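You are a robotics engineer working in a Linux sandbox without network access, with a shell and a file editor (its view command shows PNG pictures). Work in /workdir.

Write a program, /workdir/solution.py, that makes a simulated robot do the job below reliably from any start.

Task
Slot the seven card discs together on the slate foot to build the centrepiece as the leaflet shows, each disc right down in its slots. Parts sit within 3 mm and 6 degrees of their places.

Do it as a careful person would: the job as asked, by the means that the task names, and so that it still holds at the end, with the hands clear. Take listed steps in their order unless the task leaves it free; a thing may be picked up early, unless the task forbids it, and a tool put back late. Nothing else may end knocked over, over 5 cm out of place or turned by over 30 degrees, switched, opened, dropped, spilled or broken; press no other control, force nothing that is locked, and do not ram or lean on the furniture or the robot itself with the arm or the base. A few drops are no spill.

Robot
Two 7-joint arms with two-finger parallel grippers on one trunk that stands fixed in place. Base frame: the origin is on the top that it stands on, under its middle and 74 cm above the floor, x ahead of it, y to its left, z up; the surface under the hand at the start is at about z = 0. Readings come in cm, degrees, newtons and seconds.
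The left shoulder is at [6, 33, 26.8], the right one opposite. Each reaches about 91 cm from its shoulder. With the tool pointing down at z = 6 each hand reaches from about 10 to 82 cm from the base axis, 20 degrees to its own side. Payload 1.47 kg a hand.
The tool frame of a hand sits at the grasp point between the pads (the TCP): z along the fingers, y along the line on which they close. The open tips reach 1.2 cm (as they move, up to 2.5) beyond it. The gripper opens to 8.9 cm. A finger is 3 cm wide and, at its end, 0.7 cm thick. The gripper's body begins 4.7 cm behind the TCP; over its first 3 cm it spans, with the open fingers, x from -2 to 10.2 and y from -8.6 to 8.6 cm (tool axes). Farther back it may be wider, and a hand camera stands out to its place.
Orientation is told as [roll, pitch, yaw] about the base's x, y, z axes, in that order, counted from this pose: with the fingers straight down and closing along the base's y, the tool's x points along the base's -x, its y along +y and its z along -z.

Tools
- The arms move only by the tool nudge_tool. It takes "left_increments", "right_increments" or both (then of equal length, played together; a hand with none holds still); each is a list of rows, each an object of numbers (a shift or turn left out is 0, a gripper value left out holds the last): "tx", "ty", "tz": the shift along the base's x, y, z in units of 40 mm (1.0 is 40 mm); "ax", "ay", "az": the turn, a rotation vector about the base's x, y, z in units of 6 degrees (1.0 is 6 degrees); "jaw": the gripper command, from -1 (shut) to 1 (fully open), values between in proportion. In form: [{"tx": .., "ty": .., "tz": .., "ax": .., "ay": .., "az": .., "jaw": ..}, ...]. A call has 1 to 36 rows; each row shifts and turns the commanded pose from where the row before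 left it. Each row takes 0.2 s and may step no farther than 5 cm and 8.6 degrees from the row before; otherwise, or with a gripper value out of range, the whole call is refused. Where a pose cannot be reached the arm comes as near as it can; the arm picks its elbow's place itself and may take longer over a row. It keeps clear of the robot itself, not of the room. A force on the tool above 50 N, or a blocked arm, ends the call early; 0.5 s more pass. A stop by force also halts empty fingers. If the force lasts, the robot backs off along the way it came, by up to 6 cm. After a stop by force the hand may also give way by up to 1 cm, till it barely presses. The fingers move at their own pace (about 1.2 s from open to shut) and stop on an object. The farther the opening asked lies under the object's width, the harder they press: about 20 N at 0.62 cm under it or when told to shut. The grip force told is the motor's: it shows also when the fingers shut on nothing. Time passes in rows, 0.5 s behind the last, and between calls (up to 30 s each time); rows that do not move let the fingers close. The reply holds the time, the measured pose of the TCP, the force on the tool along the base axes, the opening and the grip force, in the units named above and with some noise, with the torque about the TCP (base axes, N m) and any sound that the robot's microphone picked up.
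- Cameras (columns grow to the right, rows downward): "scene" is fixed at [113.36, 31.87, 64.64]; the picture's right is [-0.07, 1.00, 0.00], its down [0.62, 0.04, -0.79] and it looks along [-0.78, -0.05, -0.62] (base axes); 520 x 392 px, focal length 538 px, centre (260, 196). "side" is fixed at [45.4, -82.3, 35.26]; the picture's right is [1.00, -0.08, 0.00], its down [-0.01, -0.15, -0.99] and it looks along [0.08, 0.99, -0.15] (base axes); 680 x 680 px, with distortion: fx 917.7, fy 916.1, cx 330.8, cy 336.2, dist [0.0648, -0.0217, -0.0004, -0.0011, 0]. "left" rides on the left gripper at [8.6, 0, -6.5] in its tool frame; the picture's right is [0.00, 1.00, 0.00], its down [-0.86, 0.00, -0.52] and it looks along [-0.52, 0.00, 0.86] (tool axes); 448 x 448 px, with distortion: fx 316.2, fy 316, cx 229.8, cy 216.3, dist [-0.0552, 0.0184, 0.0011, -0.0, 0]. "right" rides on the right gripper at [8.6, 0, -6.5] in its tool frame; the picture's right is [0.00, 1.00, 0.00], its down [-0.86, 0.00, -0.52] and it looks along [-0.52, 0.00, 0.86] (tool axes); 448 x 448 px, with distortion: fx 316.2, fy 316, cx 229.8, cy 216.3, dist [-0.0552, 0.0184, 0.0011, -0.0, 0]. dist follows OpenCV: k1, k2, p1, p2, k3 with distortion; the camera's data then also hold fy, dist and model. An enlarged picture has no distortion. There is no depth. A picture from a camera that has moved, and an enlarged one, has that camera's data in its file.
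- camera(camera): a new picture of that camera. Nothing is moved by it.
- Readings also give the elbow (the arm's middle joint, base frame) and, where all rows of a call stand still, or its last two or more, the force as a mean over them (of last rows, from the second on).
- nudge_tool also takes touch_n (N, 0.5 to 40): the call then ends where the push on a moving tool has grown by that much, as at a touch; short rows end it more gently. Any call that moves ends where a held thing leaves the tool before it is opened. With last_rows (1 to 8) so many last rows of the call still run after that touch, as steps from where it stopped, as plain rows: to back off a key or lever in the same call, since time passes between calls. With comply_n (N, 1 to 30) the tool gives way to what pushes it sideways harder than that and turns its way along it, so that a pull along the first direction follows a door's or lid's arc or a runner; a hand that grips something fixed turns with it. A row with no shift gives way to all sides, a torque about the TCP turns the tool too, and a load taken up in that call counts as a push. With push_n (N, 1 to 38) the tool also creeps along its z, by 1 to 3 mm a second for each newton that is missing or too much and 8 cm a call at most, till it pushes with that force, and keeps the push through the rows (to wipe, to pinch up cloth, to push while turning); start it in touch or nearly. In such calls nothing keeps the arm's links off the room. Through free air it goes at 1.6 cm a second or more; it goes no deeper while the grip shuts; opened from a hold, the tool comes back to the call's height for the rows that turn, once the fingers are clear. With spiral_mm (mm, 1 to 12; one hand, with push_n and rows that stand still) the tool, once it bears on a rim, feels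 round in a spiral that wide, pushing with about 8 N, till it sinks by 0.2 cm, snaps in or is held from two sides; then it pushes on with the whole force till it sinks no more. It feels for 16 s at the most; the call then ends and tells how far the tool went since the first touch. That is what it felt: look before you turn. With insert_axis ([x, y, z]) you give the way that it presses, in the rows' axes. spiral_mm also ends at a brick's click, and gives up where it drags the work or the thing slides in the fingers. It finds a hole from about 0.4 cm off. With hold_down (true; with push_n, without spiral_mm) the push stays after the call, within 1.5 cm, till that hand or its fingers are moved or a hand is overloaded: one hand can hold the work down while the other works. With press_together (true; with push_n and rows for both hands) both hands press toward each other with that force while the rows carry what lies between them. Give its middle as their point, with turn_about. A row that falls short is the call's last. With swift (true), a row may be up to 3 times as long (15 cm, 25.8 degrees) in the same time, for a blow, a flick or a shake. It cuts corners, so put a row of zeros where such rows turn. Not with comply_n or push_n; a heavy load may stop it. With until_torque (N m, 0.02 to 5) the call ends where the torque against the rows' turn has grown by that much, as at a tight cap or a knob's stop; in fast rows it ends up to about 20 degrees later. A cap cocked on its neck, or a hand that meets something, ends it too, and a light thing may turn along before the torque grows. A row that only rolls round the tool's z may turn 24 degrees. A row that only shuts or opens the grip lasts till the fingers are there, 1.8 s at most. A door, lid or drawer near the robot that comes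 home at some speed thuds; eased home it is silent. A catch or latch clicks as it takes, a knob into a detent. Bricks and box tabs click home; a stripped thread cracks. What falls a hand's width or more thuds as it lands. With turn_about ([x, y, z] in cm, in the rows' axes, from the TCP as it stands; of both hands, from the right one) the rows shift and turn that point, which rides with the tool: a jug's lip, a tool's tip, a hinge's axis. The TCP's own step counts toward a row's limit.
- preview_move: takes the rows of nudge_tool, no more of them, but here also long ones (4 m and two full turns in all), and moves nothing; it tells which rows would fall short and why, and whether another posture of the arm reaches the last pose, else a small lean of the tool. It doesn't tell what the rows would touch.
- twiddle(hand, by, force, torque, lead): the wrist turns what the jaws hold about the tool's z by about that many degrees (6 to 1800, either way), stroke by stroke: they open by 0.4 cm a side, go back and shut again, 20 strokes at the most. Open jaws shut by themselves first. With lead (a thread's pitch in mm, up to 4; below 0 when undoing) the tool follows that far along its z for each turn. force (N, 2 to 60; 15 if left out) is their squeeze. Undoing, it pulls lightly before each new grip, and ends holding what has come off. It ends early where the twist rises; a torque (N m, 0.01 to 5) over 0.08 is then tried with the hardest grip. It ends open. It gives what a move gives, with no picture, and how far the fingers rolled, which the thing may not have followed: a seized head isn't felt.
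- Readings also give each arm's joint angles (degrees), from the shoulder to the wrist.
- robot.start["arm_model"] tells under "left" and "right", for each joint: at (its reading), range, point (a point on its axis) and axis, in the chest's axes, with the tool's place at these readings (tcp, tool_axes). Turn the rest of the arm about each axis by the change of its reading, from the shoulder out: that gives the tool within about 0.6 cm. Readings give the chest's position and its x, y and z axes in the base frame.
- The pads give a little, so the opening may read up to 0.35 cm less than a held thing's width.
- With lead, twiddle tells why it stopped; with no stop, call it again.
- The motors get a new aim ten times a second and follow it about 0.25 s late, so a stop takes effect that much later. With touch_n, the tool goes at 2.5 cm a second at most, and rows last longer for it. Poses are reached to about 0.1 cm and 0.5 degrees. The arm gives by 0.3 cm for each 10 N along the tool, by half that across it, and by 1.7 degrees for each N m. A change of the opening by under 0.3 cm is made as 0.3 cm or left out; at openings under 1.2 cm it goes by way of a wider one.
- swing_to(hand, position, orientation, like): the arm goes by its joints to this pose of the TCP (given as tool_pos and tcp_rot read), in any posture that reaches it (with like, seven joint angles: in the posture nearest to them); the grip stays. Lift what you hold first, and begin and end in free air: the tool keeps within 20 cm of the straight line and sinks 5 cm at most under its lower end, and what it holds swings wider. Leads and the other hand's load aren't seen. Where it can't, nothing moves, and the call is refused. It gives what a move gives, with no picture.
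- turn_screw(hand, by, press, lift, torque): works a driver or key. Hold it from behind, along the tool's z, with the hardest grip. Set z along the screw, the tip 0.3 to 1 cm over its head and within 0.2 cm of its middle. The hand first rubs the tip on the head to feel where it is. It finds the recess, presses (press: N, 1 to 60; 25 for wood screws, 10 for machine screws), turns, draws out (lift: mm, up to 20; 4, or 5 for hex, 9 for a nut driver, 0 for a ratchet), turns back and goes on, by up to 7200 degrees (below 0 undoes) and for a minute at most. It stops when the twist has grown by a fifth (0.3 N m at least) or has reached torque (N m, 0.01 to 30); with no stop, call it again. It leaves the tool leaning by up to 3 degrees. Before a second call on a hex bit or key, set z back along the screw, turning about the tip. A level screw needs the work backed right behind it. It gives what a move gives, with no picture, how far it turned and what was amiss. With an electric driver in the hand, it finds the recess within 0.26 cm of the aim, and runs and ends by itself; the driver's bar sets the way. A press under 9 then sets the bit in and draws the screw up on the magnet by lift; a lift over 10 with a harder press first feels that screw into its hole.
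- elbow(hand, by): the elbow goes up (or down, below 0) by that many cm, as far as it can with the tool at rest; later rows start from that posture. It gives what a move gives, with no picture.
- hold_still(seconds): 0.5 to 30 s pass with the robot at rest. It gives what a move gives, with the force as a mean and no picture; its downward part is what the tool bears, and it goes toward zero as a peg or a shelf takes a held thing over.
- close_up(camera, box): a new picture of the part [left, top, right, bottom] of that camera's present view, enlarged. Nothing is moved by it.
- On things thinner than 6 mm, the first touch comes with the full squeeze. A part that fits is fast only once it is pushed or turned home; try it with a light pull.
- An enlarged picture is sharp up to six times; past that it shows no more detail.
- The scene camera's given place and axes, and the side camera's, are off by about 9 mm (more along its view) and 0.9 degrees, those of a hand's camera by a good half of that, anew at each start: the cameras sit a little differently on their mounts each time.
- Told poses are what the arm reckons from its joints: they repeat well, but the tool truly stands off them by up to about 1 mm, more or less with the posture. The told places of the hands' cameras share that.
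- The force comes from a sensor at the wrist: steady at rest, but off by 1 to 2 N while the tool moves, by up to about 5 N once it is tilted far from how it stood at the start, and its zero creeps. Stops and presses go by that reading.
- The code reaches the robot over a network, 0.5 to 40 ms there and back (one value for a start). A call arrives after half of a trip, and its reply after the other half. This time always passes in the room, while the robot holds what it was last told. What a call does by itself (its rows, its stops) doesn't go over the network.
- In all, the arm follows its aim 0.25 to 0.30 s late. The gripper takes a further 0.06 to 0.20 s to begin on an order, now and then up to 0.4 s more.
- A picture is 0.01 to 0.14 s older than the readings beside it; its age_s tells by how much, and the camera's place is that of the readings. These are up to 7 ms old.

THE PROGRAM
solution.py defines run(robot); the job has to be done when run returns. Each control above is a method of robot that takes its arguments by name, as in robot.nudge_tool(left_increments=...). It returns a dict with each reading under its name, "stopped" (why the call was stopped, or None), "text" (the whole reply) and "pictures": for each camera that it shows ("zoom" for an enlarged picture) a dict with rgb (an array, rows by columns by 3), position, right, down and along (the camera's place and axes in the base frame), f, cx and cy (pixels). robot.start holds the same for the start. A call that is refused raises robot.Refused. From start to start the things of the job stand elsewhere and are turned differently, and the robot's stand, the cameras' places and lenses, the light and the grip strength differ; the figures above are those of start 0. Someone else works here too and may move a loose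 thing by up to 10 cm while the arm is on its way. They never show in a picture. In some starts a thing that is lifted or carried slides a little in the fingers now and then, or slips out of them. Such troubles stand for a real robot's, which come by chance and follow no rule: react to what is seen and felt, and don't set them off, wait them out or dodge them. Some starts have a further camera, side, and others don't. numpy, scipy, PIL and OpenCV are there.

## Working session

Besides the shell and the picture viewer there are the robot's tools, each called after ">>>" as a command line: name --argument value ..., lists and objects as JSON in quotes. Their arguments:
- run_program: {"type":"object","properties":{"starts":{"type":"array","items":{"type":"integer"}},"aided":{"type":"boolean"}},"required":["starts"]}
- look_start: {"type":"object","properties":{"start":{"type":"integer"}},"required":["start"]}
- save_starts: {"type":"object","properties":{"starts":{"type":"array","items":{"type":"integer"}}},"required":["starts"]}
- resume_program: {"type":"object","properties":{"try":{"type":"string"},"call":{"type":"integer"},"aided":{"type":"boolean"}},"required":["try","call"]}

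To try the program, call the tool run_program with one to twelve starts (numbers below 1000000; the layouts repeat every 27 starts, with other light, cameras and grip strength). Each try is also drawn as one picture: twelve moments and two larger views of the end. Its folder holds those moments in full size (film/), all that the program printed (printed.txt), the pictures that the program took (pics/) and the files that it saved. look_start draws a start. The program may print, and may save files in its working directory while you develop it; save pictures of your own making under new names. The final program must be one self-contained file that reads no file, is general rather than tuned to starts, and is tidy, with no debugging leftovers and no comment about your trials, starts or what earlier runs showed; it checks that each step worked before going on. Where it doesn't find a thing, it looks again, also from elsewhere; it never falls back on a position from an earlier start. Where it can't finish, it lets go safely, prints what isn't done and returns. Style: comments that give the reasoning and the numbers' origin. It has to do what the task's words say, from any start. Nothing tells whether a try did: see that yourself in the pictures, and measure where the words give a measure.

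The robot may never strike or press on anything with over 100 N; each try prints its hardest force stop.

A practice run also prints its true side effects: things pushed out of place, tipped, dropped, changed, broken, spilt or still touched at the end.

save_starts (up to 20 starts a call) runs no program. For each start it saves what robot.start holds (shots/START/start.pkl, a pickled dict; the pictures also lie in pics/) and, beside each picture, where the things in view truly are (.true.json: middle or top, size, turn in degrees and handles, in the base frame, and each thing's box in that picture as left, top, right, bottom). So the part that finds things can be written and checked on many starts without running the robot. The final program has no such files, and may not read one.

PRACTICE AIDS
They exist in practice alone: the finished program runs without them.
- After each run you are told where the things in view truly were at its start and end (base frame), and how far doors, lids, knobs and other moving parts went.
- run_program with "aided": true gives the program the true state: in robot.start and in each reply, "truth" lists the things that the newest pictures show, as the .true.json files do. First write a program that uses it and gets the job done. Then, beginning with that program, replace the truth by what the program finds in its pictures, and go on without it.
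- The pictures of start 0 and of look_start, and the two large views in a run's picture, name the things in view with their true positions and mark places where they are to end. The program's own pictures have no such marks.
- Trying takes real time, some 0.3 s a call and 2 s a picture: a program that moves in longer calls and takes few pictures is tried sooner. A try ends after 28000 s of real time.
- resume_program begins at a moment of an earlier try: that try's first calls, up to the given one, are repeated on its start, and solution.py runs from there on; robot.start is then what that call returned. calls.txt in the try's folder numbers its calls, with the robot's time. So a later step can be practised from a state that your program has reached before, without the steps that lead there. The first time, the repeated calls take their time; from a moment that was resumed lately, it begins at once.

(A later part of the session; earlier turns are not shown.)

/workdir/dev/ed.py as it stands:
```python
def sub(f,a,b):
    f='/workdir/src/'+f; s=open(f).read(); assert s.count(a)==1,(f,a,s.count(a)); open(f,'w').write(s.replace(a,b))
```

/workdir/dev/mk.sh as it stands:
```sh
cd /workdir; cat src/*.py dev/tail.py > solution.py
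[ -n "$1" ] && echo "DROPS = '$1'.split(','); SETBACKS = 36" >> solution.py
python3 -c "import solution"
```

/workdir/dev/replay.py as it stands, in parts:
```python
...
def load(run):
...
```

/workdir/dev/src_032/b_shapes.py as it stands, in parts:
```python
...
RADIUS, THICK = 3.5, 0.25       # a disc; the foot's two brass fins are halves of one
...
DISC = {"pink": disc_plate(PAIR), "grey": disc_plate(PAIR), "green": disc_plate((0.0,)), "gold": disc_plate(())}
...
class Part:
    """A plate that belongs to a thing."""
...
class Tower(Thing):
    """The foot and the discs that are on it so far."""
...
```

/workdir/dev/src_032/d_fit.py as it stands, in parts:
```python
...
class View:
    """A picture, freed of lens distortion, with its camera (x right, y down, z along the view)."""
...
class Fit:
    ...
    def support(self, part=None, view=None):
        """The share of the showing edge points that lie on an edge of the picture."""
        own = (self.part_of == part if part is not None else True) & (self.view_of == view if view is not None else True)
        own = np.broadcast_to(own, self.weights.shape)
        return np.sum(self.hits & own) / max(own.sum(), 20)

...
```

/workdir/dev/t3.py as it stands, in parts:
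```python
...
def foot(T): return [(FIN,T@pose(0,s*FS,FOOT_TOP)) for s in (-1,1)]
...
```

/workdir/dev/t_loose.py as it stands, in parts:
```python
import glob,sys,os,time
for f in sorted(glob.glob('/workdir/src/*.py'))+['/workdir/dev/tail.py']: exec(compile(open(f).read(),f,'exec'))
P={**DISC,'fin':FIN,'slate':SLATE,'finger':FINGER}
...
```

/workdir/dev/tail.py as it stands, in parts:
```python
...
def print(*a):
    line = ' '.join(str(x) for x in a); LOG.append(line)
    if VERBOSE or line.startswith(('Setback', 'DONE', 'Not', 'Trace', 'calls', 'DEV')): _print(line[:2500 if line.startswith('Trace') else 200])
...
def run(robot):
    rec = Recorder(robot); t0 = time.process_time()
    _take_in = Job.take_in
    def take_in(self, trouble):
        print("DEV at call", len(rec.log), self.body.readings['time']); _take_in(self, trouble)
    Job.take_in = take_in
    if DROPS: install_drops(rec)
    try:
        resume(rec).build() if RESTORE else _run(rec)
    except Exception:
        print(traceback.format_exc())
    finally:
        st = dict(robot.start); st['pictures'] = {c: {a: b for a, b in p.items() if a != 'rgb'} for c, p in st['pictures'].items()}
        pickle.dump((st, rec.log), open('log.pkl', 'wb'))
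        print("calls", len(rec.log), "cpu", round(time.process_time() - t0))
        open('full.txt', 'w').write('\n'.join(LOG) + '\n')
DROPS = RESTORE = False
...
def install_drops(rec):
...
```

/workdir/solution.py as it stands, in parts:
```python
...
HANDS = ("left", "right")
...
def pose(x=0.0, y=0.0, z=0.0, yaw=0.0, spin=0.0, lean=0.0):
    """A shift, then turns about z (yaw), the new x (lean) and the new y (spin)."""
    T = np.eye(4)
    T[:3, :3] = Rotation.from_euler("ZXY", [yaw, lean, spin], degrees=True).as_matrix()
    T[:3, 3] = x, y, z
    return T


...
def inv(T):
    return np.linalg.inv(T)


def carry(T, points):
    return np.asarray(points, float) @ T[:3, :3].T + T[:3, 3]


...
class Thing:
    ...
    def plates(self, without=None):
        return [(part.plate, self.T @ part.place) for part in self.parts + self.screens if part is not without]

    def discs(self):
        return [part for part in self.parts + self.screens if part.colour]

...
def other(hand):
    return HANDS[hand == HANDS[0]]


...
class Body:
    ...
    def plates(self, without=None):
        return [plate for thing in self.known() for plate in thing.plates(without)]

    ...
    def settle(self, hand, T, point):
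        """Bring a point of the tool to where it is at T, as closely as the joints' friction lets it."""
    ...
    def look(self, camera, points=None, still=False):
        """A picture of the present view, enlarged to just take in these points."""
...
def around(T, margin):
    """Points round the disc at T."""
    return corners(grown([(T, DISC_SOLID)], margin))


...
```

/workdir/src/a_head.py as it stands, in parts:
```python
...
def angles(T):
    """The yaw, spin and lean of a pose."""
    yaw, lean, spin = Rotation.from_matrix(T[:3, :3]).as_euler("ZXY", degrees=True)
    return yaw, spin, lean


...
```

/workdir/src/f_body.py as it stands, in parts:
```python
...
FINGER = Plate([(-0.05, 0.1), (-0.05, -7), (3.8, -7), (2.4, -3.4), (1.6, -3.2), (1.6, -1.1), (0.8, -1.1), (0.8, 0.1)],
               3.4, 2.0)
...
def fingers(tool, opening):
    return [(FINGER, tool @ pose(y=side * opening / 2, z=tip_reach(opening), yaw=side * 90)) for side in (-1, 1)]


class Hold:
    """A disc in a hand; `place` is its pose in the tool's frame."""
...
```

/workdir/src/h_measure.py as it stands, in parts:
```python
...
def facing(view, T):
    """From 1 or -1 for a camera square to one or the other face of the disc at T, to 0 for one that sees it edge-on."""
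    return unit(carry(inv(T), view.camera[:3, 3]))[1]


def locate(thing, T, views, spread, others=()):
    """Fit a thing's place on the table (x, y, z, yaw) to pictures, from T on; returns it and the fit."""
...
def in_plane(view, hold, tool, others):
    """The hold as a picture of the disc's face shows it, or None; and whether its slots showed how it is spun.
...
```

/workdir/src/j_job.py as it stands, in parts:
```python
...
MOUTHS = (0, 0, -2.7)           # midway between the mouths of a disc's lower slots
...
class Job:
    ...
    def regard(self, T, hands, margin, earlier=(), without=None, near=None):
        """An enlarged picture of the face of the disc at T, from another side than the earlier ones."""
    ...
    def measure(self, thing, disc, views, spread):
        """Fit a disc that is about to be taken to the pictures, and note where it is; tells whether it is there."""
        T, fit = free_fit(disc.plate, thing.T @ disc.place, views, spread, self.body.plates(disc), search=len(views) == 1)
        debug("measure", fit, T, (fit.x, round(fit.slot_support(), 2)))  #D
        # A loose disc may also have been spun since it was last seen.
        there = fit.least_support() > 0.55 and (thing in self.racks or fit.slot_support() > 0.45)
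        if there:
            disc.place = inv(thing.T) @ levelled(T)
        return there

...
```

View /workdir/view/a.jpg

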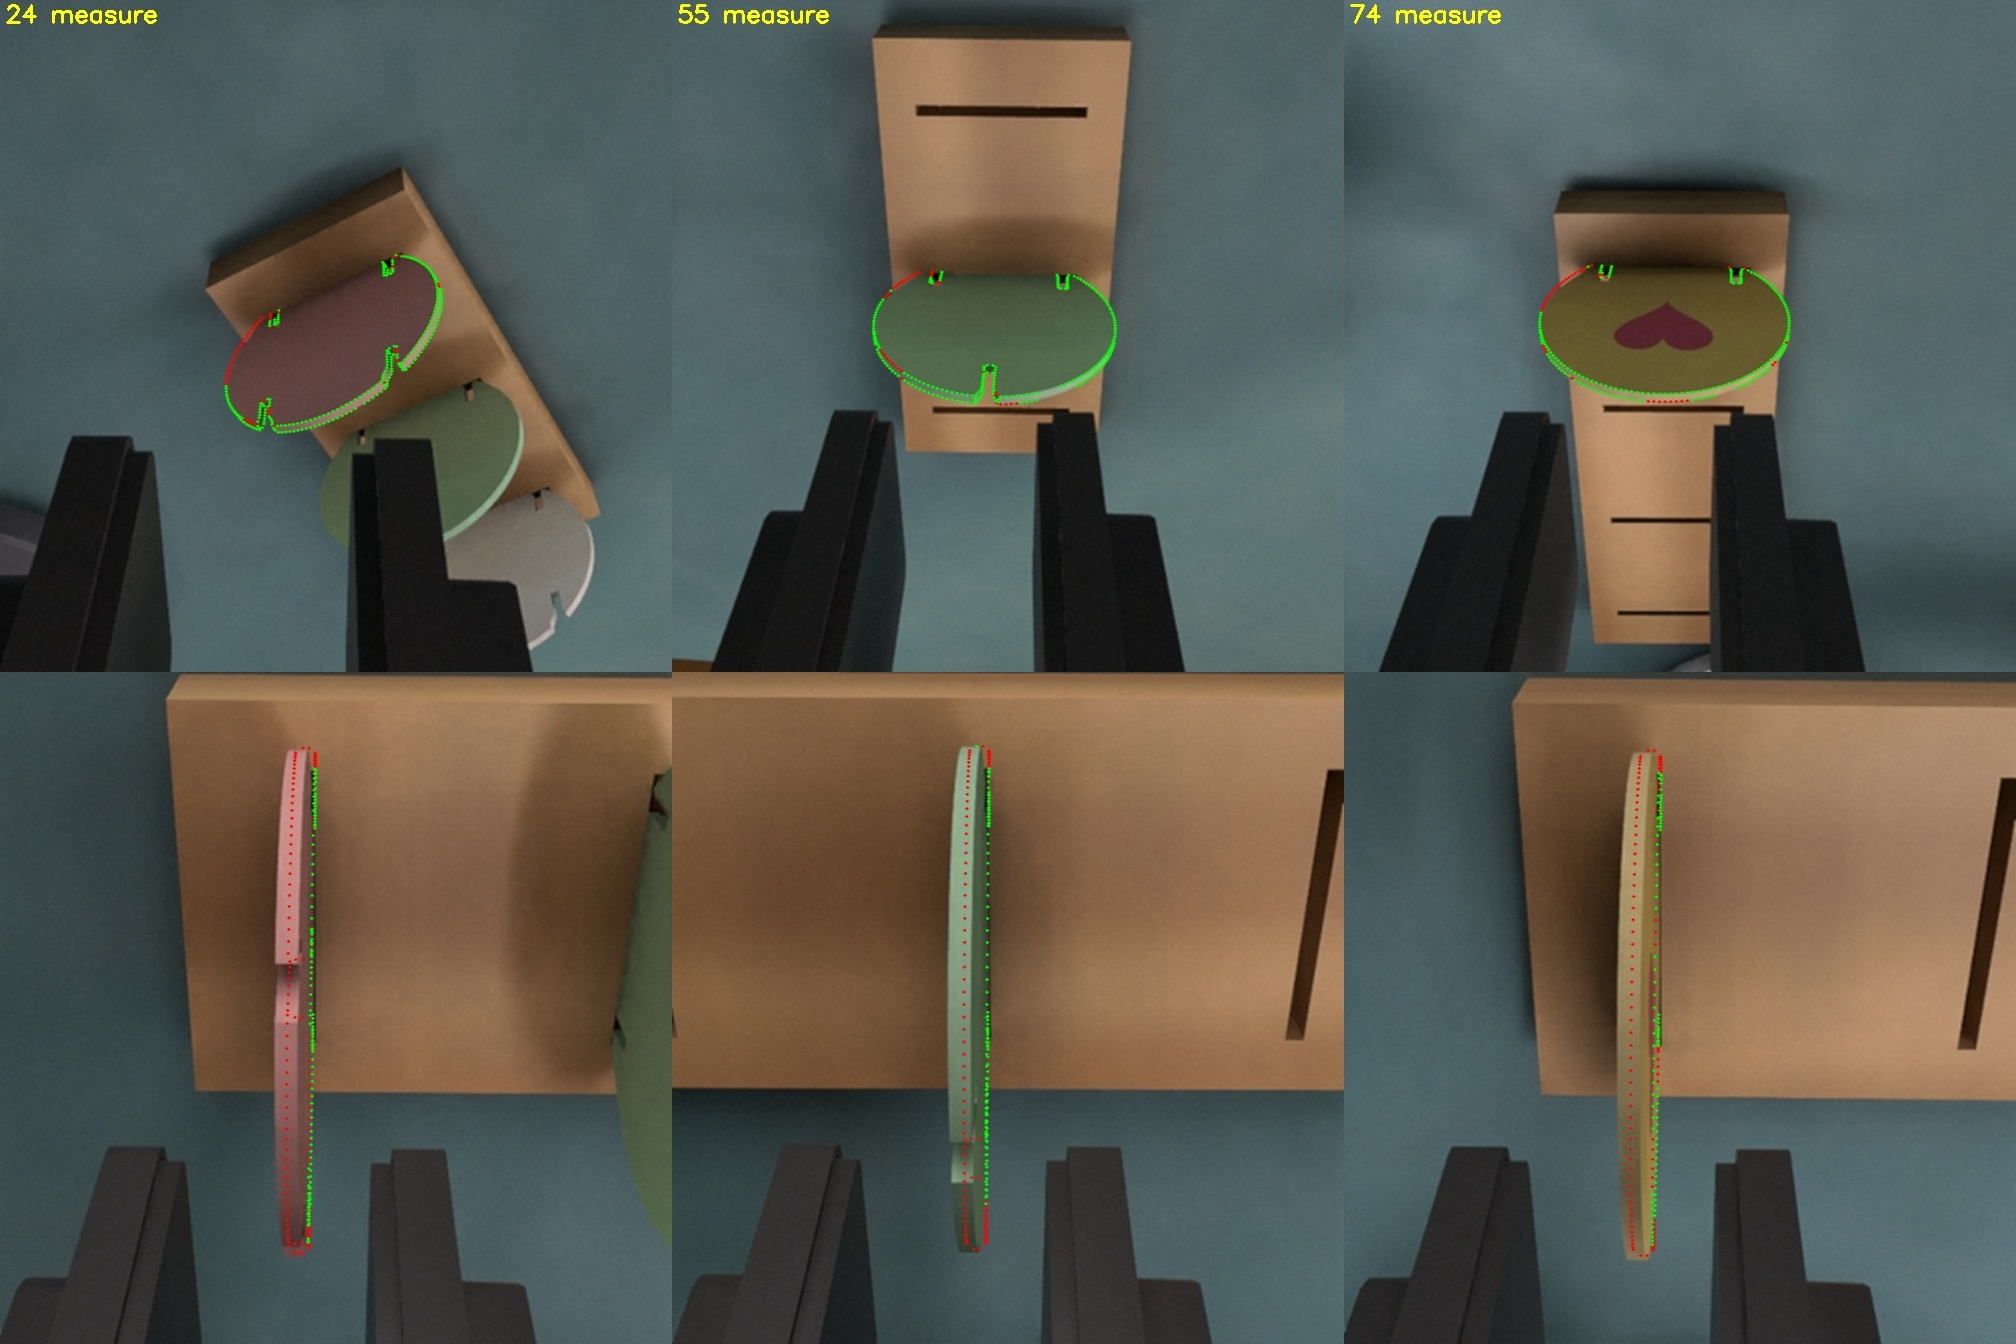

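```bash
cd /workdir; cp -r src dev/src_038; cat >> dev/tail.py <<'E'
ACROSS = False
def install_across(rec):
    _lower, _insert = Job.lower, Job.insert; state = {}
    def insert(self, seat, stroke):
        state['seat'] = seat; _insert(self, seat, stroke)
    def lower(self, berth, touch):
        if 'seat' in state:
            body = self.body; load = body.load; seat = state.pop('seat'); views = {}; hand = load.hand
            body.settle(hand, pose(z=body.tool(hand)[2, 3] - (berth @ inv(load.place))[2, 3]) @ berth @ inv(load.place), carry(load.place, MOUTHS))
            T = body.tool(hand) @ load.place
            views['own'] = body.look(hand, around(T, 0.7))
            truth = body.readings.get('truth')
            for c in body.lenses:
                if c not in HANDS: views[c] = body.look(c, around(pose(z=-2) @ T, 5.5))
            try: views['other'] = self.regard(T, [other(hand)], 5.0)[1]
            except NoWay: pass
            print('across data', list(views))
            slim = {c: dict(rgb=v.rgb, camera=v.camera, f=v.f, centre=v.centre, front=[T for _, T in v.in_front]) for c, v in views.items()}
            ACROSS.append(dict(views=slim, tower=self.tower.T, discs=[(d.colour, d.place) for d in self.tower.discs()], seat=seat, berth=berth, hand=hand,
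                               tool=body.tool(hand), place=load.place, colour=load.disc.colour, truth=truth, errors=dict(body.camera_errors), call=len(rec.log)))
            pickle.dump(ACROSS[1:], open('across.pkl', 'wb'))
        return _lower(self, berth, touch)
    Job.lower, Job.insert = lower, insert
E
python3 - <<'E'
import sys; sys.path.insert(0,'dev')
from ed import sub
s=open('dev/tail.py').read().replace("    if DROPS: install_drops(rec)\n","    if DROPS: install_drops(rec)\n    if ACROSS: install_across(rec)\n"); open('dev/tail.py','w').write(s)
sub('j_job.py',"self.body.plates(disc), search=len(views) == 1)","self.body.plates(disc), search=True)")
E
sh dev/mk.sh; echo "ACROSS = [0]" >> solution.py; python3 -c "import solution"
```

```text
(no output)
```

>>> run_program --starts '[11,22,12,19,25,20,3,6]' --aided true

```text
start 11: the program ran to its end; ended at 428 s after 337 calls; force stops 0; side effects: none; picture: runs/039_start11/film.png
truly, at the start (base frame, cm): slate foot middle [52.6, 28.8, 2.8], turned 66.0 degrees; slotted disc middle [38.0, 16.8, 4.2], turned 23.0 degrees; slotted disc middle [62.4, 48.2, 4.2], turned 57.0 degrees; slotted disc middle [35.8, 21.9, 4.2], turned 23.0 degrees; slotted disc middle [71.7, 42.3, 4.2], turned 57.0 degrees; slotted disc middle [40.2, 11.8, 4.2], turned 23.0 degrees; slotted disc middle [67.0, 45.3, 4.2], turned 57.0 degrees; slotted disc middle [33.6, 26.9, 4.2], turned 23.0 degrees; leaflet middle [44.4, 57.1, 13.3], turned 33.0 degrees; disc rack middle [37.0, 19.4, 0.8], turned 23.0 degrees; disc rack middle [67.1, 45.4, 0.8], turned 57.0 degrees
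truly, at the end (base frame, cm): slate foot middle [52.6, 28.8, 2.8], turned 66.0 degrees; slotted disc middle [53.4, 30.6, 5.6], turned -24.0 degrees; slotted disc middle [51.8, 26.9, 5.6], turned -24.0 degrees; slotted disc middle [50.8, 29.5, 9.2], turned 67.0 degrees; slotted disc middle [54.5, 27.9, 9.2], turned 67.0 degrees; slotted disc middle [51.8, 26.9, 12.8], turned -24.0 degrees; slotted disc middle [53.4, 30.6, 12.8], turned -23.0 degrees; slotted disc middle [52.6, 28.8, 16.8], turned 67.0 degrees; disc rack middle [67.1, 45.3, 0.8], turned 57.0 degrees; disc rack middle [37.0, 19.4, 0.8], turned 23.0 degrees; leaflet middle [44.4, 57.1, 13.3], turned 33.0 degrees
DONE 427.6
calls 337 cpu 37

start 22: the program ran to its end; ended at 483 s after 377 calls; force stops 0; side effects: none; picture: runs/039_start22/film.png
truly, at the start (base frame, cm): slate foot middle [43.8, 30.3, 2.8], turned 50.0 degrees; slotted disc middle [31.0, 13.5, 4.2], turned 31.0 degrees; slotted disc middle [55.7, 49.7, 4.2], turned 11.0 degrees; slotted disc middle [28.1, 18.2, 4.2], turned 31.0 degrees; slotted disc middle [57.7, 38.8, 4.2], turned 11.0 degrees; slotted disc middle [33.9, 8.9, 4.2], turned 31.0 degrees; slotted disc middle [56.7, 44.3, 4.2], turned 11.0 degrees; slotted disc middle [25.2, 22.9, 4.2], turned 31.0 degrees; leaflet middle [29.3, 56.6, 13.3], turned 55.0 degrees; disc rack middle [56.8, 44.3, 0.8], turned 11.0 degrees; disc rack middle [29.7, 16.0, 0.8], turned 31.0 degrees
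truly, at the end (base frame, cm): slate foot middle [43.8, 30.3, 2.8], turned 50.0 degrees; slotted disc middle [45.1, 31.8, 5.6], turned -40.0 degrees; slotted disc middle [42.6, 28.7, 5.6], turned -40.0 degrees; slotted disc middle [42.3, 31.6, 9.2], turned 50.0 degrees; slotted disc middle [45.4, 29.0, 9.2], turned 50.0 degrees; slotted disc middle [42.6, 28.8, 12.8], turned -40.0 degrees; slotted disc middle [45.1, 31.8, 12.8], turned -40.0 degrees; slotted disc middle [43.8, 30.3, 16.8], turned 50.0 degrees; leaflet middle [29.3, 56.6, 13.3], turned 55.0 degrees; disc rack middle [56.8, 44.3, 0.8], turned 11.0 degrees; disc rack middle [29.7, 15.9, 0.8], turned 32.0 degrees
Setback: a green disc has slipped out of the fingers
DEV at call 231 297.4
DONE 482.7
calls 377 cpu 52

start 12: the program ran to its end; ended at 428 s after 339 calls; force stops 0; side effects: none; picture: runs/039_start12/film.png
truly, at the start (base frame, cm): slate foot middle [27.3, -34.2, 2.8], turned -7.0 degrees; slotted disc middle [10.1, -16.9, 4.2], turned -29.0 degrees; slotted disc middle [47.1, -41.6, 4.2], turned -40.0 degrees; slotted disc middle [12.7, -12.1, 4.2], turned -29.0 degrees; slotted disc middle [40.0, -50.1, 4.2], turned -40.0 degrees; slotted disc middle [7.4, -21.8, 4.2], turned -29.0 degrees; slotted disc middle [43.5, -45.9, 4.2], turned -40.0 degrees; slotted disc middle [15.4, -7.3, 4.2], turned -29.0 degrees; leaflet middle [51.3, -4.5, 13.3], turned -55.0 degrees; disc rack middle [43.6, -45.9, 0.8], turned -40.0 degrees
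truly, at the end (base frame, cm): slate foot middle [27.3, -34.2, 2.8], turned -7.0 degrees; slotted disc middle [25.3, -34.0, 5.6], turned -97.0 degrees; slotted disc middle [29.3, -34.5, 5.6], turned 83.0 degrees; slotted disc middle [27.5, -32.2, 9.2], turned -7.0 degrees; slotted disc middle [27.0, -36.2, 9.2], turned -7.0 degrees; slotted disc middle [25.3, -34.0, 12.8], turned -97.0 degrees; slotted disc middle [29.3, -34.5, 12.8], turned 83.0 degrees; slotted disc middle [27.3, -34.2, 16.8], turned -7.0 degrees; leaflet middle [51.3, -4.5, 13.3], turned -55.0 degrees; disc rack middle [43.6, -45.9, 0.8], turned -40.0 degrees; disc rack middle [11.6, -14.5, 0.8], turned -29.0 degrees
truly, parts that move: window handle turns from 0 (shut) to 90 (open) degrees: 0 at the start, 0 to 0 on the way, 0 at the end
DONE 428.1
calls 339 cpu 44

start 19: the program ran to its end; ended at 436 s after 332 calls; force stops 0; side effects: none; picture: runs/039_start19/film.png
truly, at the start (base frame, cm): slate foot middle [23.5, -26.4, 2.8], turned -10.0 degrees; slotted disc middle [8.3, -16.5, 4.2], turned -24.0 degrees; slotted disc middle [44.4, -42.1, 4.2], turned -57.0 degrees; slotted disc middle [10.5, -11.5, 4.2], turned -24.0 degrees; slotted disc middle [35.2, -48.2, 4.2], turned -57.0 degrees; slotted disc middle [6.0, -21.5, 4.2], turned -24.0 degrees; slotted disc middle [39.8, -45.1, 4.2], turned -57.0 degrees; slotted disc middle [12.8, -6.5, 4.2], turned -24.0 degrees; leaflet middle [45.6, -12.4, 13.3], turned -46.0 degrees; disc rack middle [39.8, -45.2, 0.8], turned -57.0 degrees; window handle middle [41.4, -97.0, 28.7], turned to 0.0 degrees (shut 0.0, open 90.0)
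truly, at the end (base frame, cm): slate foot middle [23.5, -26.4, 2.8], turned -10.0 degrees; slotted disc middle [25.5, -26.7, 5.6], turned -100.0 degrees; slotted disc middle [21.5, -26.0, 5.6], turned 80.0 degrees; slotted disc middle [23.9, -24.4, 9.2], turned -10.0 degrees; slotted disc middle [23.2, -28.3, 9.2], turned -10.0 degrees; slotted disc middle [21.6, -26.0, 12.8], turned -100.0 degrees; slotted disc middle [25.5, -26.7, 12.8], turned 80.0 degrees; slotted disc middle [23.5, -26.4, 16.8], turned -9.0 degrees; leaflet middle [45.6, -12.4, 13.3], turned -46.0 degrees; disc rack middle [9.5, -14.0, 0.8], turned -24.0 degrees; disc rack middle [39.9, -45.2, 0.8], turned -57.0 degrees
truly, parts that move: window handle turns from 0 (shut) to 90 (open) degrees: 0 at the start, 0 to 0 on the way, 0 at the end
DONE 436.1
calls 332 cpu 43

start 25: the program ran to its end; ended at 530 s after 409 calls; force stops 0; side effects: none; picture: runs/039_start25/film.png
truly, at the start (base frame, cm): slate foot middle [19.6, -11.4, 2.8], turned -71.0 degrees; slotted disc middle [17.3, 13.0, 4.2], turned -95.0 degrees; slotted disc middle [27.9, -24.7, 4.2], turned -64.0 degrees; slotted disc middle [22.7, 12.5, 4.2], turned -95.0 degrees; slotted disc middle [18.0, -29.5, 4.2], turned -64.0 degrees; slotted disc middle [11.8, 13.5, 4.2], turned -95.0 degrees; slotted disc middle [23.0, -27.1, 4.2], turned -64.0 degrees; slotted disc middle [28.2, 12.1, 4.2], turned -95.0 degrees; leaflet middle [53.1, -3.9, 13.3], turned -89.0 degrees; disc rack middle [23.0, -27.2, 0.8], turned -64.0 degrees; disc rack middle [20.0, 12.7, 0.8], turned -95.0 degrees
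truly, at the end (base frame, cm): slate foot middle [19.6, -11.4, 2.8], turned -71.0 degrees; slotted disc middle [19.0, -9.5, 5.6], turned 19.0 degrees; slotted disc middle [20.3, -13.3, 5.6], turned 19.0 degrees; slotted disc middle [17.8, -12.0, 9.2], turned -71.0 degrees; slotted disc middle [21.6, -10.7, 9.2], turned -71.0 degrees; slotted disc middle [19.0, -9.5, 12.8], turned -160.0 degrees; slotted disc middle [20.3, -13.2, 12.8], turned 20.0 degrees; slotted disc middle [19.7, -11.3, 16.8], turned -71.0 degrees; disc rack middle [23.3, -27.1, 0.8], turned -65.0 degrees; leaflet middle [53.1, -3.9, 13.3], turned -89.0 degrees; disc rack middle [20.4, 12.6, 0.8], turned -95.0 degrees
Setback: a pink disc has slipped out of the fingers
DEV at call 101 142.6
DONE 530.3
calls 409 cpu 55

start 20: the program ran to its end; ended at 570 s after 412 calls; force stops 0; side effects: none; picture: runs/039_start20/film.png
truly, at the start (base frame, cm): slate foot middle [19.1, -9.5, 2.8], turned -97.0 degrees; slotted disc middle [15.7, 10.7, 4.2], turned -95.0 degrees; slotted disc middle [27.3, -23.6, 4.2], turned -87.0 degrees; slotted disc middle [21.2, 10.2, 4.2], turned -95.0 degrees; slotted disc middle [16.4, -24.2, 4.2], turned -87.0 degrees; slotted disc middle [10.2, 11.2, 4.2], turned -95.0 degrees; slotted disc middle [21.9, -23.9, 4.2], turned -87.0 degrees; slotted disc middle [26.7, 9.7, 4.2], turned -95.0 degrees; leaflet middle [51.5, -1.3, 13.3], turned -102.0 degrees; disc rack middle [21.9, -24.0, 0.8], turned -87.0 degrees; disc rack middle [18.4, 10.3, 0.8], turned -95.0 degrees
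truly, at the end (base frame, cm): slate foot middle [19.1, -9.5, 2.8], turned -97.0 degrees; slotted disc middle [19.3, -7.5, 5.6], turned -7.0 degrees; slotted disc middle [18.8, -11.5, 5.6], turned -7.0 degrees; slotted disc middle [17.1, -9.3, 9.2], turned -97.0 degrees; slotted disc middle [21.1, -9.7, 9.2], turned -97.0 degrees; slotted disc middle [19.3, -7.5, 12.8], turned -7.0 degrees; slotted disc middle [18.8, -11.5, 12.8], turned -6.0 degrees; slotted disc middle [19.1, -9.5, 16.8], turned -96.0 degrees; disc rack middle [21.8, -24.0, 0.8], turned -87.0 degrees; leaflet middle [51.5, -1.3, 13.3], turned -102.0 degrees; disc rack middle [18.2, 10.4, 0.8], turned -95.0 degrees
Setback: a grey disc has slipped out of the fingers
DEV at call 194 259.6
DONE 569.5
calls 412 cpu 63

start 3: the program ran to its end; ended at 439 s after 335 calls; force stops 0; side effects: none; picture: runs/039_start3/film.png
truly, at the start (base frame, cm): slate foot middle [45.7, 20.3, 2.8], turned 30.0 degrees; slotted disc middle [29.8, 9.4, 4.2], turned 65.0 degrees; slotted disc middle [61.6, 34.2, 4.2], turned 27.0 degrees; slotted disc middle [24.8, 11.7, 4.2], turned 65.0 degrees; slotted disc middle [66.5, 24.4, 4.2], turned 27.0 degrees; slotted disc middle [34.8, 7.0, 4.2], turned 65.0 degrees; slotted disc middle [64.0, 29.3, 4.2], turned 27.0 degrees; slotted disc middle [19.9, 14.0, 4.2], turned 65.0 degrees; leaflet middle [34.6, 47.2, 13.3], turned 46.0 degrees; disc rack middle [27.4, 10.6, 0.8], turned 65.0 degrees; disc rack middle [64.1, 29.4, 0.8], turned 27.0 degrees
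truly, at the end (base frame, cm): slate foot middle [45.7, 20.3, 2.8], turned 31.0 degrees; slotted disc middle [44.0, 19.3, 5.6], turned 121.0 degrees; slotted disc middle [47.4, 21.3, 5.6], turned -60.0 degrees; slotted disc middle [46.7, 18.6, 9.2], turned 30.0 degrees; slotted disc middle [44.7, 22.0, 9.2], turned 30.0 degrees; slotted disc middle [44.0, 19.3, 12.8], turned 121.0 degrees; slotted disc middle [47.4, 21.3, 12.8], turned -59.0 degrees; slotted disc middle [45.7, 20.3, 16.8], turned 31.0 degrees; leaflet middle [34.6, 47.2, 13.3], turned 46.0 degrees; disc rack middle [64.1, 29.5, 0.8], turned 26.0 degrees; disc rack middle [27.4, 10.6, 0.8], turned 65.0 degrees
truly, parts that move: window handle turns from 0 (shut) to 90 (open) degrees: 0 at the start, 0 to 0 on the way, 0 at the end
DONE 438.9
calls 335 cpu 40

start 6: the program ran to its end; ended at 422 s after 313 calls; force stops 0; side effects: none; picture: runs/039_start6/film.png
truly, at the start (base frame, cm): slate foot middle [48.0, 34.8, 2.8], turned 21.0 degrees; slotted disc middle [41.7, 16.3, 4.2], turned 58.0 degrees; slotted disc middle [55.6, 47.6, 4.2], turned 41.0 degrees; slotted disc middle [37.0, 19.2, 4.2], turned 58.0 degrees; slotted disc middle [62.8, 39.3, 4.2], turned 41.0 degrees; slotted disc middle [46.4, 13.4, 4.2], turned 58.0 degrees; slotted disc middle [59.2, 43.4, 4.2], turned 41.0 degrees; slotted disc middle [32.4, 22.1, 4.2], turned 58.0 degrees; leaflet middle [37.0, 61.4, 13.3], turned 41.0 degrees; disc rack middle [39.4, 17.9, 0.8], turned 58.0 degrees; disc rack middle [59.3, 43.5, 0.8], turned 41.0 degrees
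truly, at the end (base frame, cm): slate foot middle [48.0, 34.8, 2.8], turned 21.0 degrees; slotted disc middle [49.9, 35.5, 5.6], turned -69.0 degrees; slotted disc middle [46.2, 34.1, 5.6], turned -69.0 degrees; slotted disc middle [48.8, 32.9, 9.2], turned -159.0 degrees; slotted disc middle [47.3, 36.7, 9.2], turned 21.0 degrees; slotted disc middle [49.9, 35.5, 12.8], turned 111.0 degrees; slotted disc middle [46.2, 34.1, 12.8], turned -69.0 degrees; slotted disc middle [48.0, 34.8, 16.8], turned 21.0 degrees; disc rack middle [39.4, 17.9, 0.8], turned 58.0 degrees; disc rack middle [59.3, 43.5, 0.8], turned 41.0 degrees; leaflet middle [37.0, 61.4, 13.3], turned 41.0 degrees
Setback: the left hand cannot work there
DEV at call 159 210.8
DONE 421.7
calls 313 cpu 39
```

```bash
cd /workdir; cat > dev/acr.py <<'E'
import glob,sys,os,pickle
for f in sorted(glob.glob('/workdir/src/*.py'))+['/workdir/dev/tail.py']: exec(compile(open(f).read(),f,'exec'))
import builtins; P=builtins.print
def mkview(s):
    c=s['camera']; v=View(dict(rgb=s['rgb'],f=s['f'],cx=s['centre'][0],cy=s['centre'][1],right=c[:3,0],down=c[:3,1],along=c[:3,2],position=c[:3,3]))
    v.in_front=[(FINGER,T) for T in s['front']]; return v
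def records(pat):
    for f in sorted(glob.glob(f'/workdir/runs/{pat}*/across.pkl')):
        for i,r in enumerate(pickle.load(open(f,'rb'))):
            r['id']=f.split('/')[3].replace('start','')+'.%d'%i
            t=Tower(); t.T=r['tower']; t.parts+=[Part(DISC[c],p,c) for c,p in r['discs']]; r['thing']=t
            r['hold']=Hold(r['hand'],Part(DISC[r['colour']],pose(),r['colour']),r['place'])
            T=r['tool']@r['place']; ds=[x for x in r['truth'] if x['name']=='slotted disc']
            d=min(ds,key=lambda x:np.linalg.norm(x['centre']-T[:3,3])); foot=[x for x in r['truth'] if x['name']=='slate foot']
            off=np.r_[(np.array(foot[0]['centre'])-t.T[:3,3])[:2],0] if foot else 0
            r['true']=carry(inv(T),d['centre']-off); r['tilt']=d['tilt']; r['T']=T
            yield r
E
cat > dev/t_acr.py <<'E'
exec(open('/workdir/dev/acr.py').read())
for r in records(sys.argv[1]):
    t,T,tool=r['thing'],r['T'],r['tool']; out=[]
    for c in ('scene','side','other'):
        if c not in r['views']: out.append(' '*41); continue
        v=mkview(r['views'][c]); fc=abs(facing(v,T))
        hiders=fingers(tool,THICK)+[(r['hold'].disc.plate,T)]
        found,fit=locate(t,t.T,[v],(2.5,2.5,2.5,2),hiders); v.camera=t.T@inv(found)@v.camera
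        seen,spun=in_plane(v,r['hold'],tool,t.plates())
        if seen:
            D=inv(r['place'])@seen.place
            out.append('f%.2f s%.2f %5.2f %5.2f %5.1f%s m%5.2f    '%(fc,fit.support(),D[0,3],D[2,3],angles(D)[1],' ' if spun else '?',carry(D,MOUTHS)[0]))
        else: out.append(('f%.2f s%.2f -'%(fc,fit.support())).ljust(41))
    P(r['id'].ljust(9),r['colour'][:3],'%5.2f %5.2f t%3d |'%(r['true'][0],r['true'][2],r['tilt']),'|'.join(out))
E
time python3 dev/t_acr.py 039
```

```text
039_11.0  pin -0.05 -0.47 t  0 | f0.28 s0.90 -0.14 -0.38  -1.8  m-0.05    |f0.89 s0.86  0.03 -0.44   0.3  m 0.01    |f0.79 s0.87 -0.01 -0.43   0.0  m-0.01    
039_11.1  pin -0.11 -0.01 t  0 | f0.24 s0.76 -0.27  0.18  -1.6  m-0.19    |f0.90 s0.92 -0.11  0.05   0.7  m-0.14    |f0.79 s0.97 -0.06  0.06  -0.0  m-0.06    
039_11.2  gre  0.01 -0.45 t  0 | f0.57 s0.87  0.06 -0.60   0.7  m 0.03    |f0.18 s0.91  0.37 -0.29   0.8  m 0.33    |f0.46 s0.91  0.09 -0.43   0.7  m 0.06    
039_11.3  gre -0.12 -0.44 t  4 | f0.59 s0.82 -0.06 -0.42   4.9  m-0.29    |f0.22 s0.92  0.03 -0.31   4.3  m-0.17    |f0.45 s0.89 -0.08 -0.35   3.6  m-0.25    
039_11.4  gre  0.06 -0.05 t  0 | f0.26 s0.81  0.34  0.21   2.0  m 0.24    |f0.93 s0.89 -0.02 -0.00  -0.6  m 0.01    |f0.79 s0.90  0.02  0.02  -0.1  m 0.03    
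039_11.5  gre  0.08 -0.02 t  0 | f0.31 s0.79  0.30  0.24   1.7  m 0.22    |f0.92 s0.78 -0.01  0.01  -0.3  m 0.01    |f0.79 s0.87  0.01  0.02  -0.3  m 0.02    
039_11.6  gol -0.00 -0.54 t  5 | f0.62 s0.76 -0.03 -0.74  -5.9  m 0.25    |f0.20 s0.86 -0.15 -0.45  -6.4  m 0.15    |f0.45 s0.88  0.02 -0.50  -5.6  m 0.28    
039_12.0  pin -0.02 -0.08 t  0 | f0.55 s0.91 -0.01  0.55  -0.2  m-0.00    |f0.82 s0.95 -0.05 -0.10  -0.1  m-0.04    |f0.72 s0.85  0.01 -0.14   0.5  m-0.01    
039_12.1  pin -0.01 -0.02 t  0 | f0.52 s0.66  0.05 -0.06   0.4  m 0.03    |f0.83 s0.96  0.07 -0.01  -0.1  m 0.07    |f0.36 s0.79  0.03 -0.09   0.2  m 0.03    
039_12.2  gre  0.07  0.04 t  0 | f0.00 s0.75 -                            |f0.47 s0.91 -0.02  0.02   0.4  m-0.04    |f0.78 s0.89  0.01 -0.00  -0.2  m 0.03    
039_12.3  gre  0.03  0.06 t  0 | f0.04 s0.83 -                            |f0.49 s0.95  0.06  0.12   0.4  m 0.04    |f0.79 s0.87  0.07  0.08  -0.7  m 0.10    
039_12.4  gre -0.02  0.08 t  0 | f0.56 s0.80  0.01  0.24  -0.4  m 0.03    |f0.84 s0.91  0.01  0.06  -0.3  m 0.03    |f0.61 s0.82 -0.04  0.09   1.1  m-0.09    
039_12.5  gre  0.08 -0.08 t  0 | f0.59 s0.23 -                            |f0.84 s0.89  0.08  0.02   0.0  m 0.07    |f0.71 s0.84  0.02  0.02  -0.1  m 0.03    
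039_12.6  gol -0.03 -0.13 t  1 | f0.02 s0.81 -                            |f0.49 s0.90 -0.12 -0.08  -0.8  m-0.09    |f0.79 s0.88 -0.05 -0.15  -0.9  m-0.00    
039_19.0  pin -0.01 -0.06 t  0 | f0.49 s0.86  0.07 -0.05   1.1  m 0.01    |f0.93 s0.61 -                            |f0.71 s0.92 -0.02  0.43   0.0  m-0.02    
039_19.1  pin -0.12 -0.38 t  3 | f0.45 s0.46 -                            |f0.92 s0.43 -                            |f0.62 s0.84 -0.14 -0.35   2.5  m-0.25    
039_19.2  gre -0.08  0.02 t  0 | f0.17 s0.82 -0.73  1.29   3.4  m-0.89    |f0.20 s0.53  0.09 -0.05  -0.2  m 0.10    |f0.78 s0.92 -0.07 -0.03   0.0  m-0.07    
039_19.3  gre  0.02 -0.11 t  0 | f0.21 s0.72 -0.51  0.75   0.4  m-0.54    |f0.18 s0.61  0.08 -0.13  -0.0? m 0.08    |f0.78 s0.55 -0.03 -0.12  -0.3  m-0.02    
039_19.4  gre  0.06 -0.13 t  0 | f0.53 s0.76 -0.13 -0.15  -0.7  m-0.10    |f0.94 s0.64 -                            |f0.62 s0.84  0.01 -0.13  -1.1  m 0.06    
039_19.5  gre  0.07 -0.13 t  0 | f0.49 s0.73 -0.16  0.01  -1.4  m-0.09    |f0.93 s0.54 -                            |f0.71 s0.90 -0.01  0.03  -0.3  m 0.01    
039_19.6  gol -0.08 -0.32 t  0 | f0.21 s0.74  0.47  0.53   2.0  m 0.37    |f0.18 s0.55 -                            |f0.79 s0.85 -0.01 -0.38  -0.3  m 0.01    
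039_20.0  pin  0.02 -0.04 t  0 | f0.63 s0.91 -0.01  0.04   0.1  m-0.01    |f0.17 s0.59  0.05  0.27   0.0? m 0.05    |f0.62 s0.81  0.03 -0.03   0.1  m 0.03    
039_20.1  pin  0.16 -0.06 t  0 | f0.61 s0.86  0.15 -0.08  -0.3  m 0.17    |f0.13 s0.89  0.16  0.22  -1.1  m 0.21    |f0.79 s0.87  0.14 -0.02  -0.5  m 0.16    
039_20.2  gre -0.02 -0.08 t  0 | f0.13 s0.89 -0.30  0.04   6.2  m-0.59    |f0.28 s0.67 -                            |f0.79 s0.88 -0.05 -0.12  -0.4  m-0.03    
039_20.3  gre -0.08  0.02 t  0 | f0.16 s0.87 -0.15  0.24  10.8  m-0.65    |f0.24 s0.22 -                            |f0.78 s0.88 -0.04  0.15  -0.1  m-0.03    
039_20.4  gre -0.09 -0.08 t  0 | f0.66 s0.88  0.00  0.01  -0.2  m 0.01    |f0.19 s0.71 -0.02  0.33   0.3  m-0.04    |f0.71 s0.58 -0.03 -0.05  -0.0  m-0.03    
039_20.5  gre -0.08 -0.04 t  0 | f0.63 s0.84 -0.02 -0.15   0.4  m-0.03    |f0.14 s0.63 -0.01  0.06   0.0? m-0.01    |f0.79 s0.79 -0.04 -0.07   0.6  m-0.07    
039_20.6  gol  0.03 -0.09 t  1 | f0.16 s0.84  0.30  0.08  -8.2  m 0.69    |f0.28 s0.80  0.01  0.01  -0.5  m 0.03    |f0.78 s0.86  0.03 -0.06  -0.8  m 0.07    
039_22.0  pin -0.02 -0.03 t  0 | f0.47 s0.85  0.09  0.02   0.7  m 0.06    |f0.79 s0.96  0.01  0.02  -0.4  m 0.03    |f0.79 s0.80 -0.00  0.02   1.1  m-0.05    
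039_22.1  pin -0.08 -0.07 t  0 | f0.44 s0.38 -                            |f0.80 s0.92 -0.05 -0.03  -0.1  m-0.05    |f0.79 s0.84 -0.10  0.00   0.2  m-0.11    
039_22.2  gre -0.03 -0.57 t  0 | f0.42 s0.79 -0.15 -0.24  -1.1  m-0.10    |f0.35 s0.94 -0.05 -0.61  -0.1  m-0.05    |f0.79 s0.80 -0.04 -0.61   0.1  m-0.05    
039_22.3  gre -0.08  0.08 t  0 | f0.45 s0.79 -0.18  0.26  -1.2  m-0.13    |f0.38 s0.87 -0.05  0.04  -0.7  m-0.01    |f0.61 s0.89 -0.02  0.02  -0.0  m-0.02    
039_22.4  gre  0.04 -0.36 t  0 | f0.47 s0.69 -0.16 -0.38  -1.1  m-0.11    |f0.83 s0.94  0.08 -0.27   0.2  m 0.07    |f0.79 s0.83  0.03 -0.28  -0.7  m 0.06    
039_22.5  gre  0.09 -0.05 t  0 | f0.50 s0.79 -0.10 -0.03  -0.4  m-0.08    |f0.82 s0.89  0.07  0.03   0.5  m 0.05    |f0.73 s0.78  0.02  0.00   0.5  m-0.01    
039_22.6  gol -0.06 -0.28 t  2 | f0.47 s0.70  0.16 -0.01   3.0  m 0.02    |f0.38 s0.91 -0.03 -0.31   1.7  m-0.11    |f0.62 s0.86 -0.06 -0.29   1.6  m-0.14    
039_25.0  pin -0.07 -0.08 t  1 | f0.46 s0.90 -0.08 -0.01  -0.7  m-0.04    |f0.28 s0.67 -0.01  0.13  -1.0  m 0.03    |f0.79 s0.85 -0.01 -0.08  -1.1  m 0.04    
039_25.1  pin -0.03  0.07 t180 | f0.43 s0.86  0.11  0.10  -0.4  m 0.13    |f0.24 s0.43 -                            |f0.79 s0.86  0.01  0.23  -0.5  m 0.03    
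039_25.2  gre  0.06 -0.05 t  0 | f0.61 s0.88  0.06  0.00  -0.1  m 0.07    |f0.14 s0.31 -                            |f0.72 s0.88  0.09 -0.00   0.4  m 0.07    
039_25.3  gre -0.08  0.15 t  1 | f0.58 s0.86 -0.06  0.17   0.7  m-0.09    |f0.17 s0.74 -0.01  0.20   0.1  m-0.02    |f0.72 s0.84 -0.03  0.26   0.9  m-0.07    
039_25.4  gre  0.14  0.01 t  0 | f0.49 s0.86  0.21  0.16   1.5  m 0.14    |f0.31 s0.79  0.10  0.31   1.2  m 0.05    |f0.79 s0.84  0.06 -0.00   0.7  m 0.02    
039_25.5  gre -0.13  0.09 t  0 | f0.44 s0.84 -0.18  0.21   0.6  m-0.20    |f0.26 s0.65 -0.15  0.42   0.6  m-0.18    |f0.79 s0.85 -0.20  0.24   0.3  m-0.22    
039_25.6  gol -0.05 -0.09 t  0 | f0.62 s0.85 -0.08  0.04   0.2  m-0.09    |f0.17 s0.85 -                            |f0.79 s0.88 -0.13  0.02   0.1  m-0.14    
039_3.0   pin -0.06 -0.06 t  0 | f0.70 s0.94  0.05 -0.01   1.5  m-0.03    |f0.55 s0.98 -0.08 -0.00   0.0  m-0.08    |f0.71 s0.87 -0.03 -0.11   0.1  m-0.03    
039_3.1   pin  0.05  0.06 t  0 | f0.67 s0.82  0.12  0.08   0.8  m 0.09    |f0.59 s0.91  0.04  0.08  -0.2  m 0.05    |f0.71 s0.89  0.02  0.07  -0.2  m 0.03    
039_3.2   gre  0.02 -0.01 t  0 | f0.45 s0.81 -0.28  0.33  -2.6  m-0.16    |f0.67 s0.89  0.11  0.07  -0.0  m 0.11    |f0.79 s0.88  0.09  0.02  -0.1  m 0.10    
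039_3.3   gre  0.02 -0.43 t  0 | f0.48 s0.76 -0.25 -0.16  -2.1  m-0.15    |f0.70 s0.93 -0.03 -0.40  -0.2  m-0.02    |f0.91 s0.93  0.00 -0.35  -0.6  m 0.03    
039_3.4   gre -0.04 -0.03 t  0 | f0.73 s0.69 -0.16 -0.06  -0.9  m-0.12    |f0.57 s0.92  0.02 -0.00  -0.2  m 0.03    |f0.63 s0.84 -0.02 -0.04  -1.2  m 0.03    
039_3.5   gre -0.17 -0.15 t  0 | f0.71 s0.69 -0.31 -0.10  -0.2  m-0.30    |f0.60 s0.92 -0.11 -0.06   0.6  m-0.14    |f0.71 s0.88 -0.11 -0.02  -0.3  m-0.10    
039_3.6   gol  0.00  0.03 t  0 | f0.49 s0.75  0.27  0.29   2.2  m 0.17    |f0.71 s0.91  0.01  0.00   0.3  m-0.01    |f0.79 s0.86 -0.07 -0.05  -0.8  m-0.03    
039_6.0   pin  0.06 -0.12 t  0 | f0.63 s0.77 -0.07  0.53   0.4  m-0.08    |f0.29 s0.87  0.12 -0.09   0.1  m 0.12    |f0.79 s0.88  0.06 -0.09  -0.7  m 0.09    
039_6.1   pin -0.01 -0.02 t  0 | f0.60 s0.64  0.03 -0.03   0.1  m 0.03    |f0.32 s0.91  0.01 -0.00   0.2  m 0.00    |f0.79 s0.93 -0.01  0.01  -0.5  m 0.01    
039_6.2   gre -0.01 -0.02 t  0 | f0.15 s0.85 -0.34  0.48   7.6  m-0.69    |f0.92 s0.93  0.02  0.02  -0.0  m 0.02    |f0.46 s0.90  0.08  0.04  -0.1  m 0.08    
039_6.3   gre  0.04 -0.01 t  0 | f0.10 s0.78 -0.35  0.50   7.4  m-0.69    |f0.91 s0.89  0.05  0.08   0.1  m 0.04    |f0.91 s0.85  0.04  0.06   0.2  m 0.03    
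039_6.4   gre  0.01 -0.08 t  0 | f0.66 s0.86 -0.04 -0.05  -0.2  m-0.03    |f0.29 s0.88 -0.04 -0.04  -0.4  m-0.02    |f0.79 s0.83  0.01 -0.08   2.7  m-0.12    
039_6.5   gre  0.07 -0.10 t  0 | f0.64 s0.73 -0.05 -0.05  -0.5  m-0.02    |f0.33 s0.89 -0.01 -0.06  -0.1  m-0.00    |f0.79 s0.89  0.00 -0.06  -1.0  m 0.05    
039_6.6   gol  0.04 -0.10 t  0 | f0.13 s0.77  0.28  0.38  -4.8  m 0.51    |f0.94 s0.90 -0.03 -0.04  -0.1  m-0.03    |f0.91 s0.83 -0.04 -0.07  -0.2  m-0.04    
real	1m47.060s
user	1m45.365s
sys	0m1.680s
```

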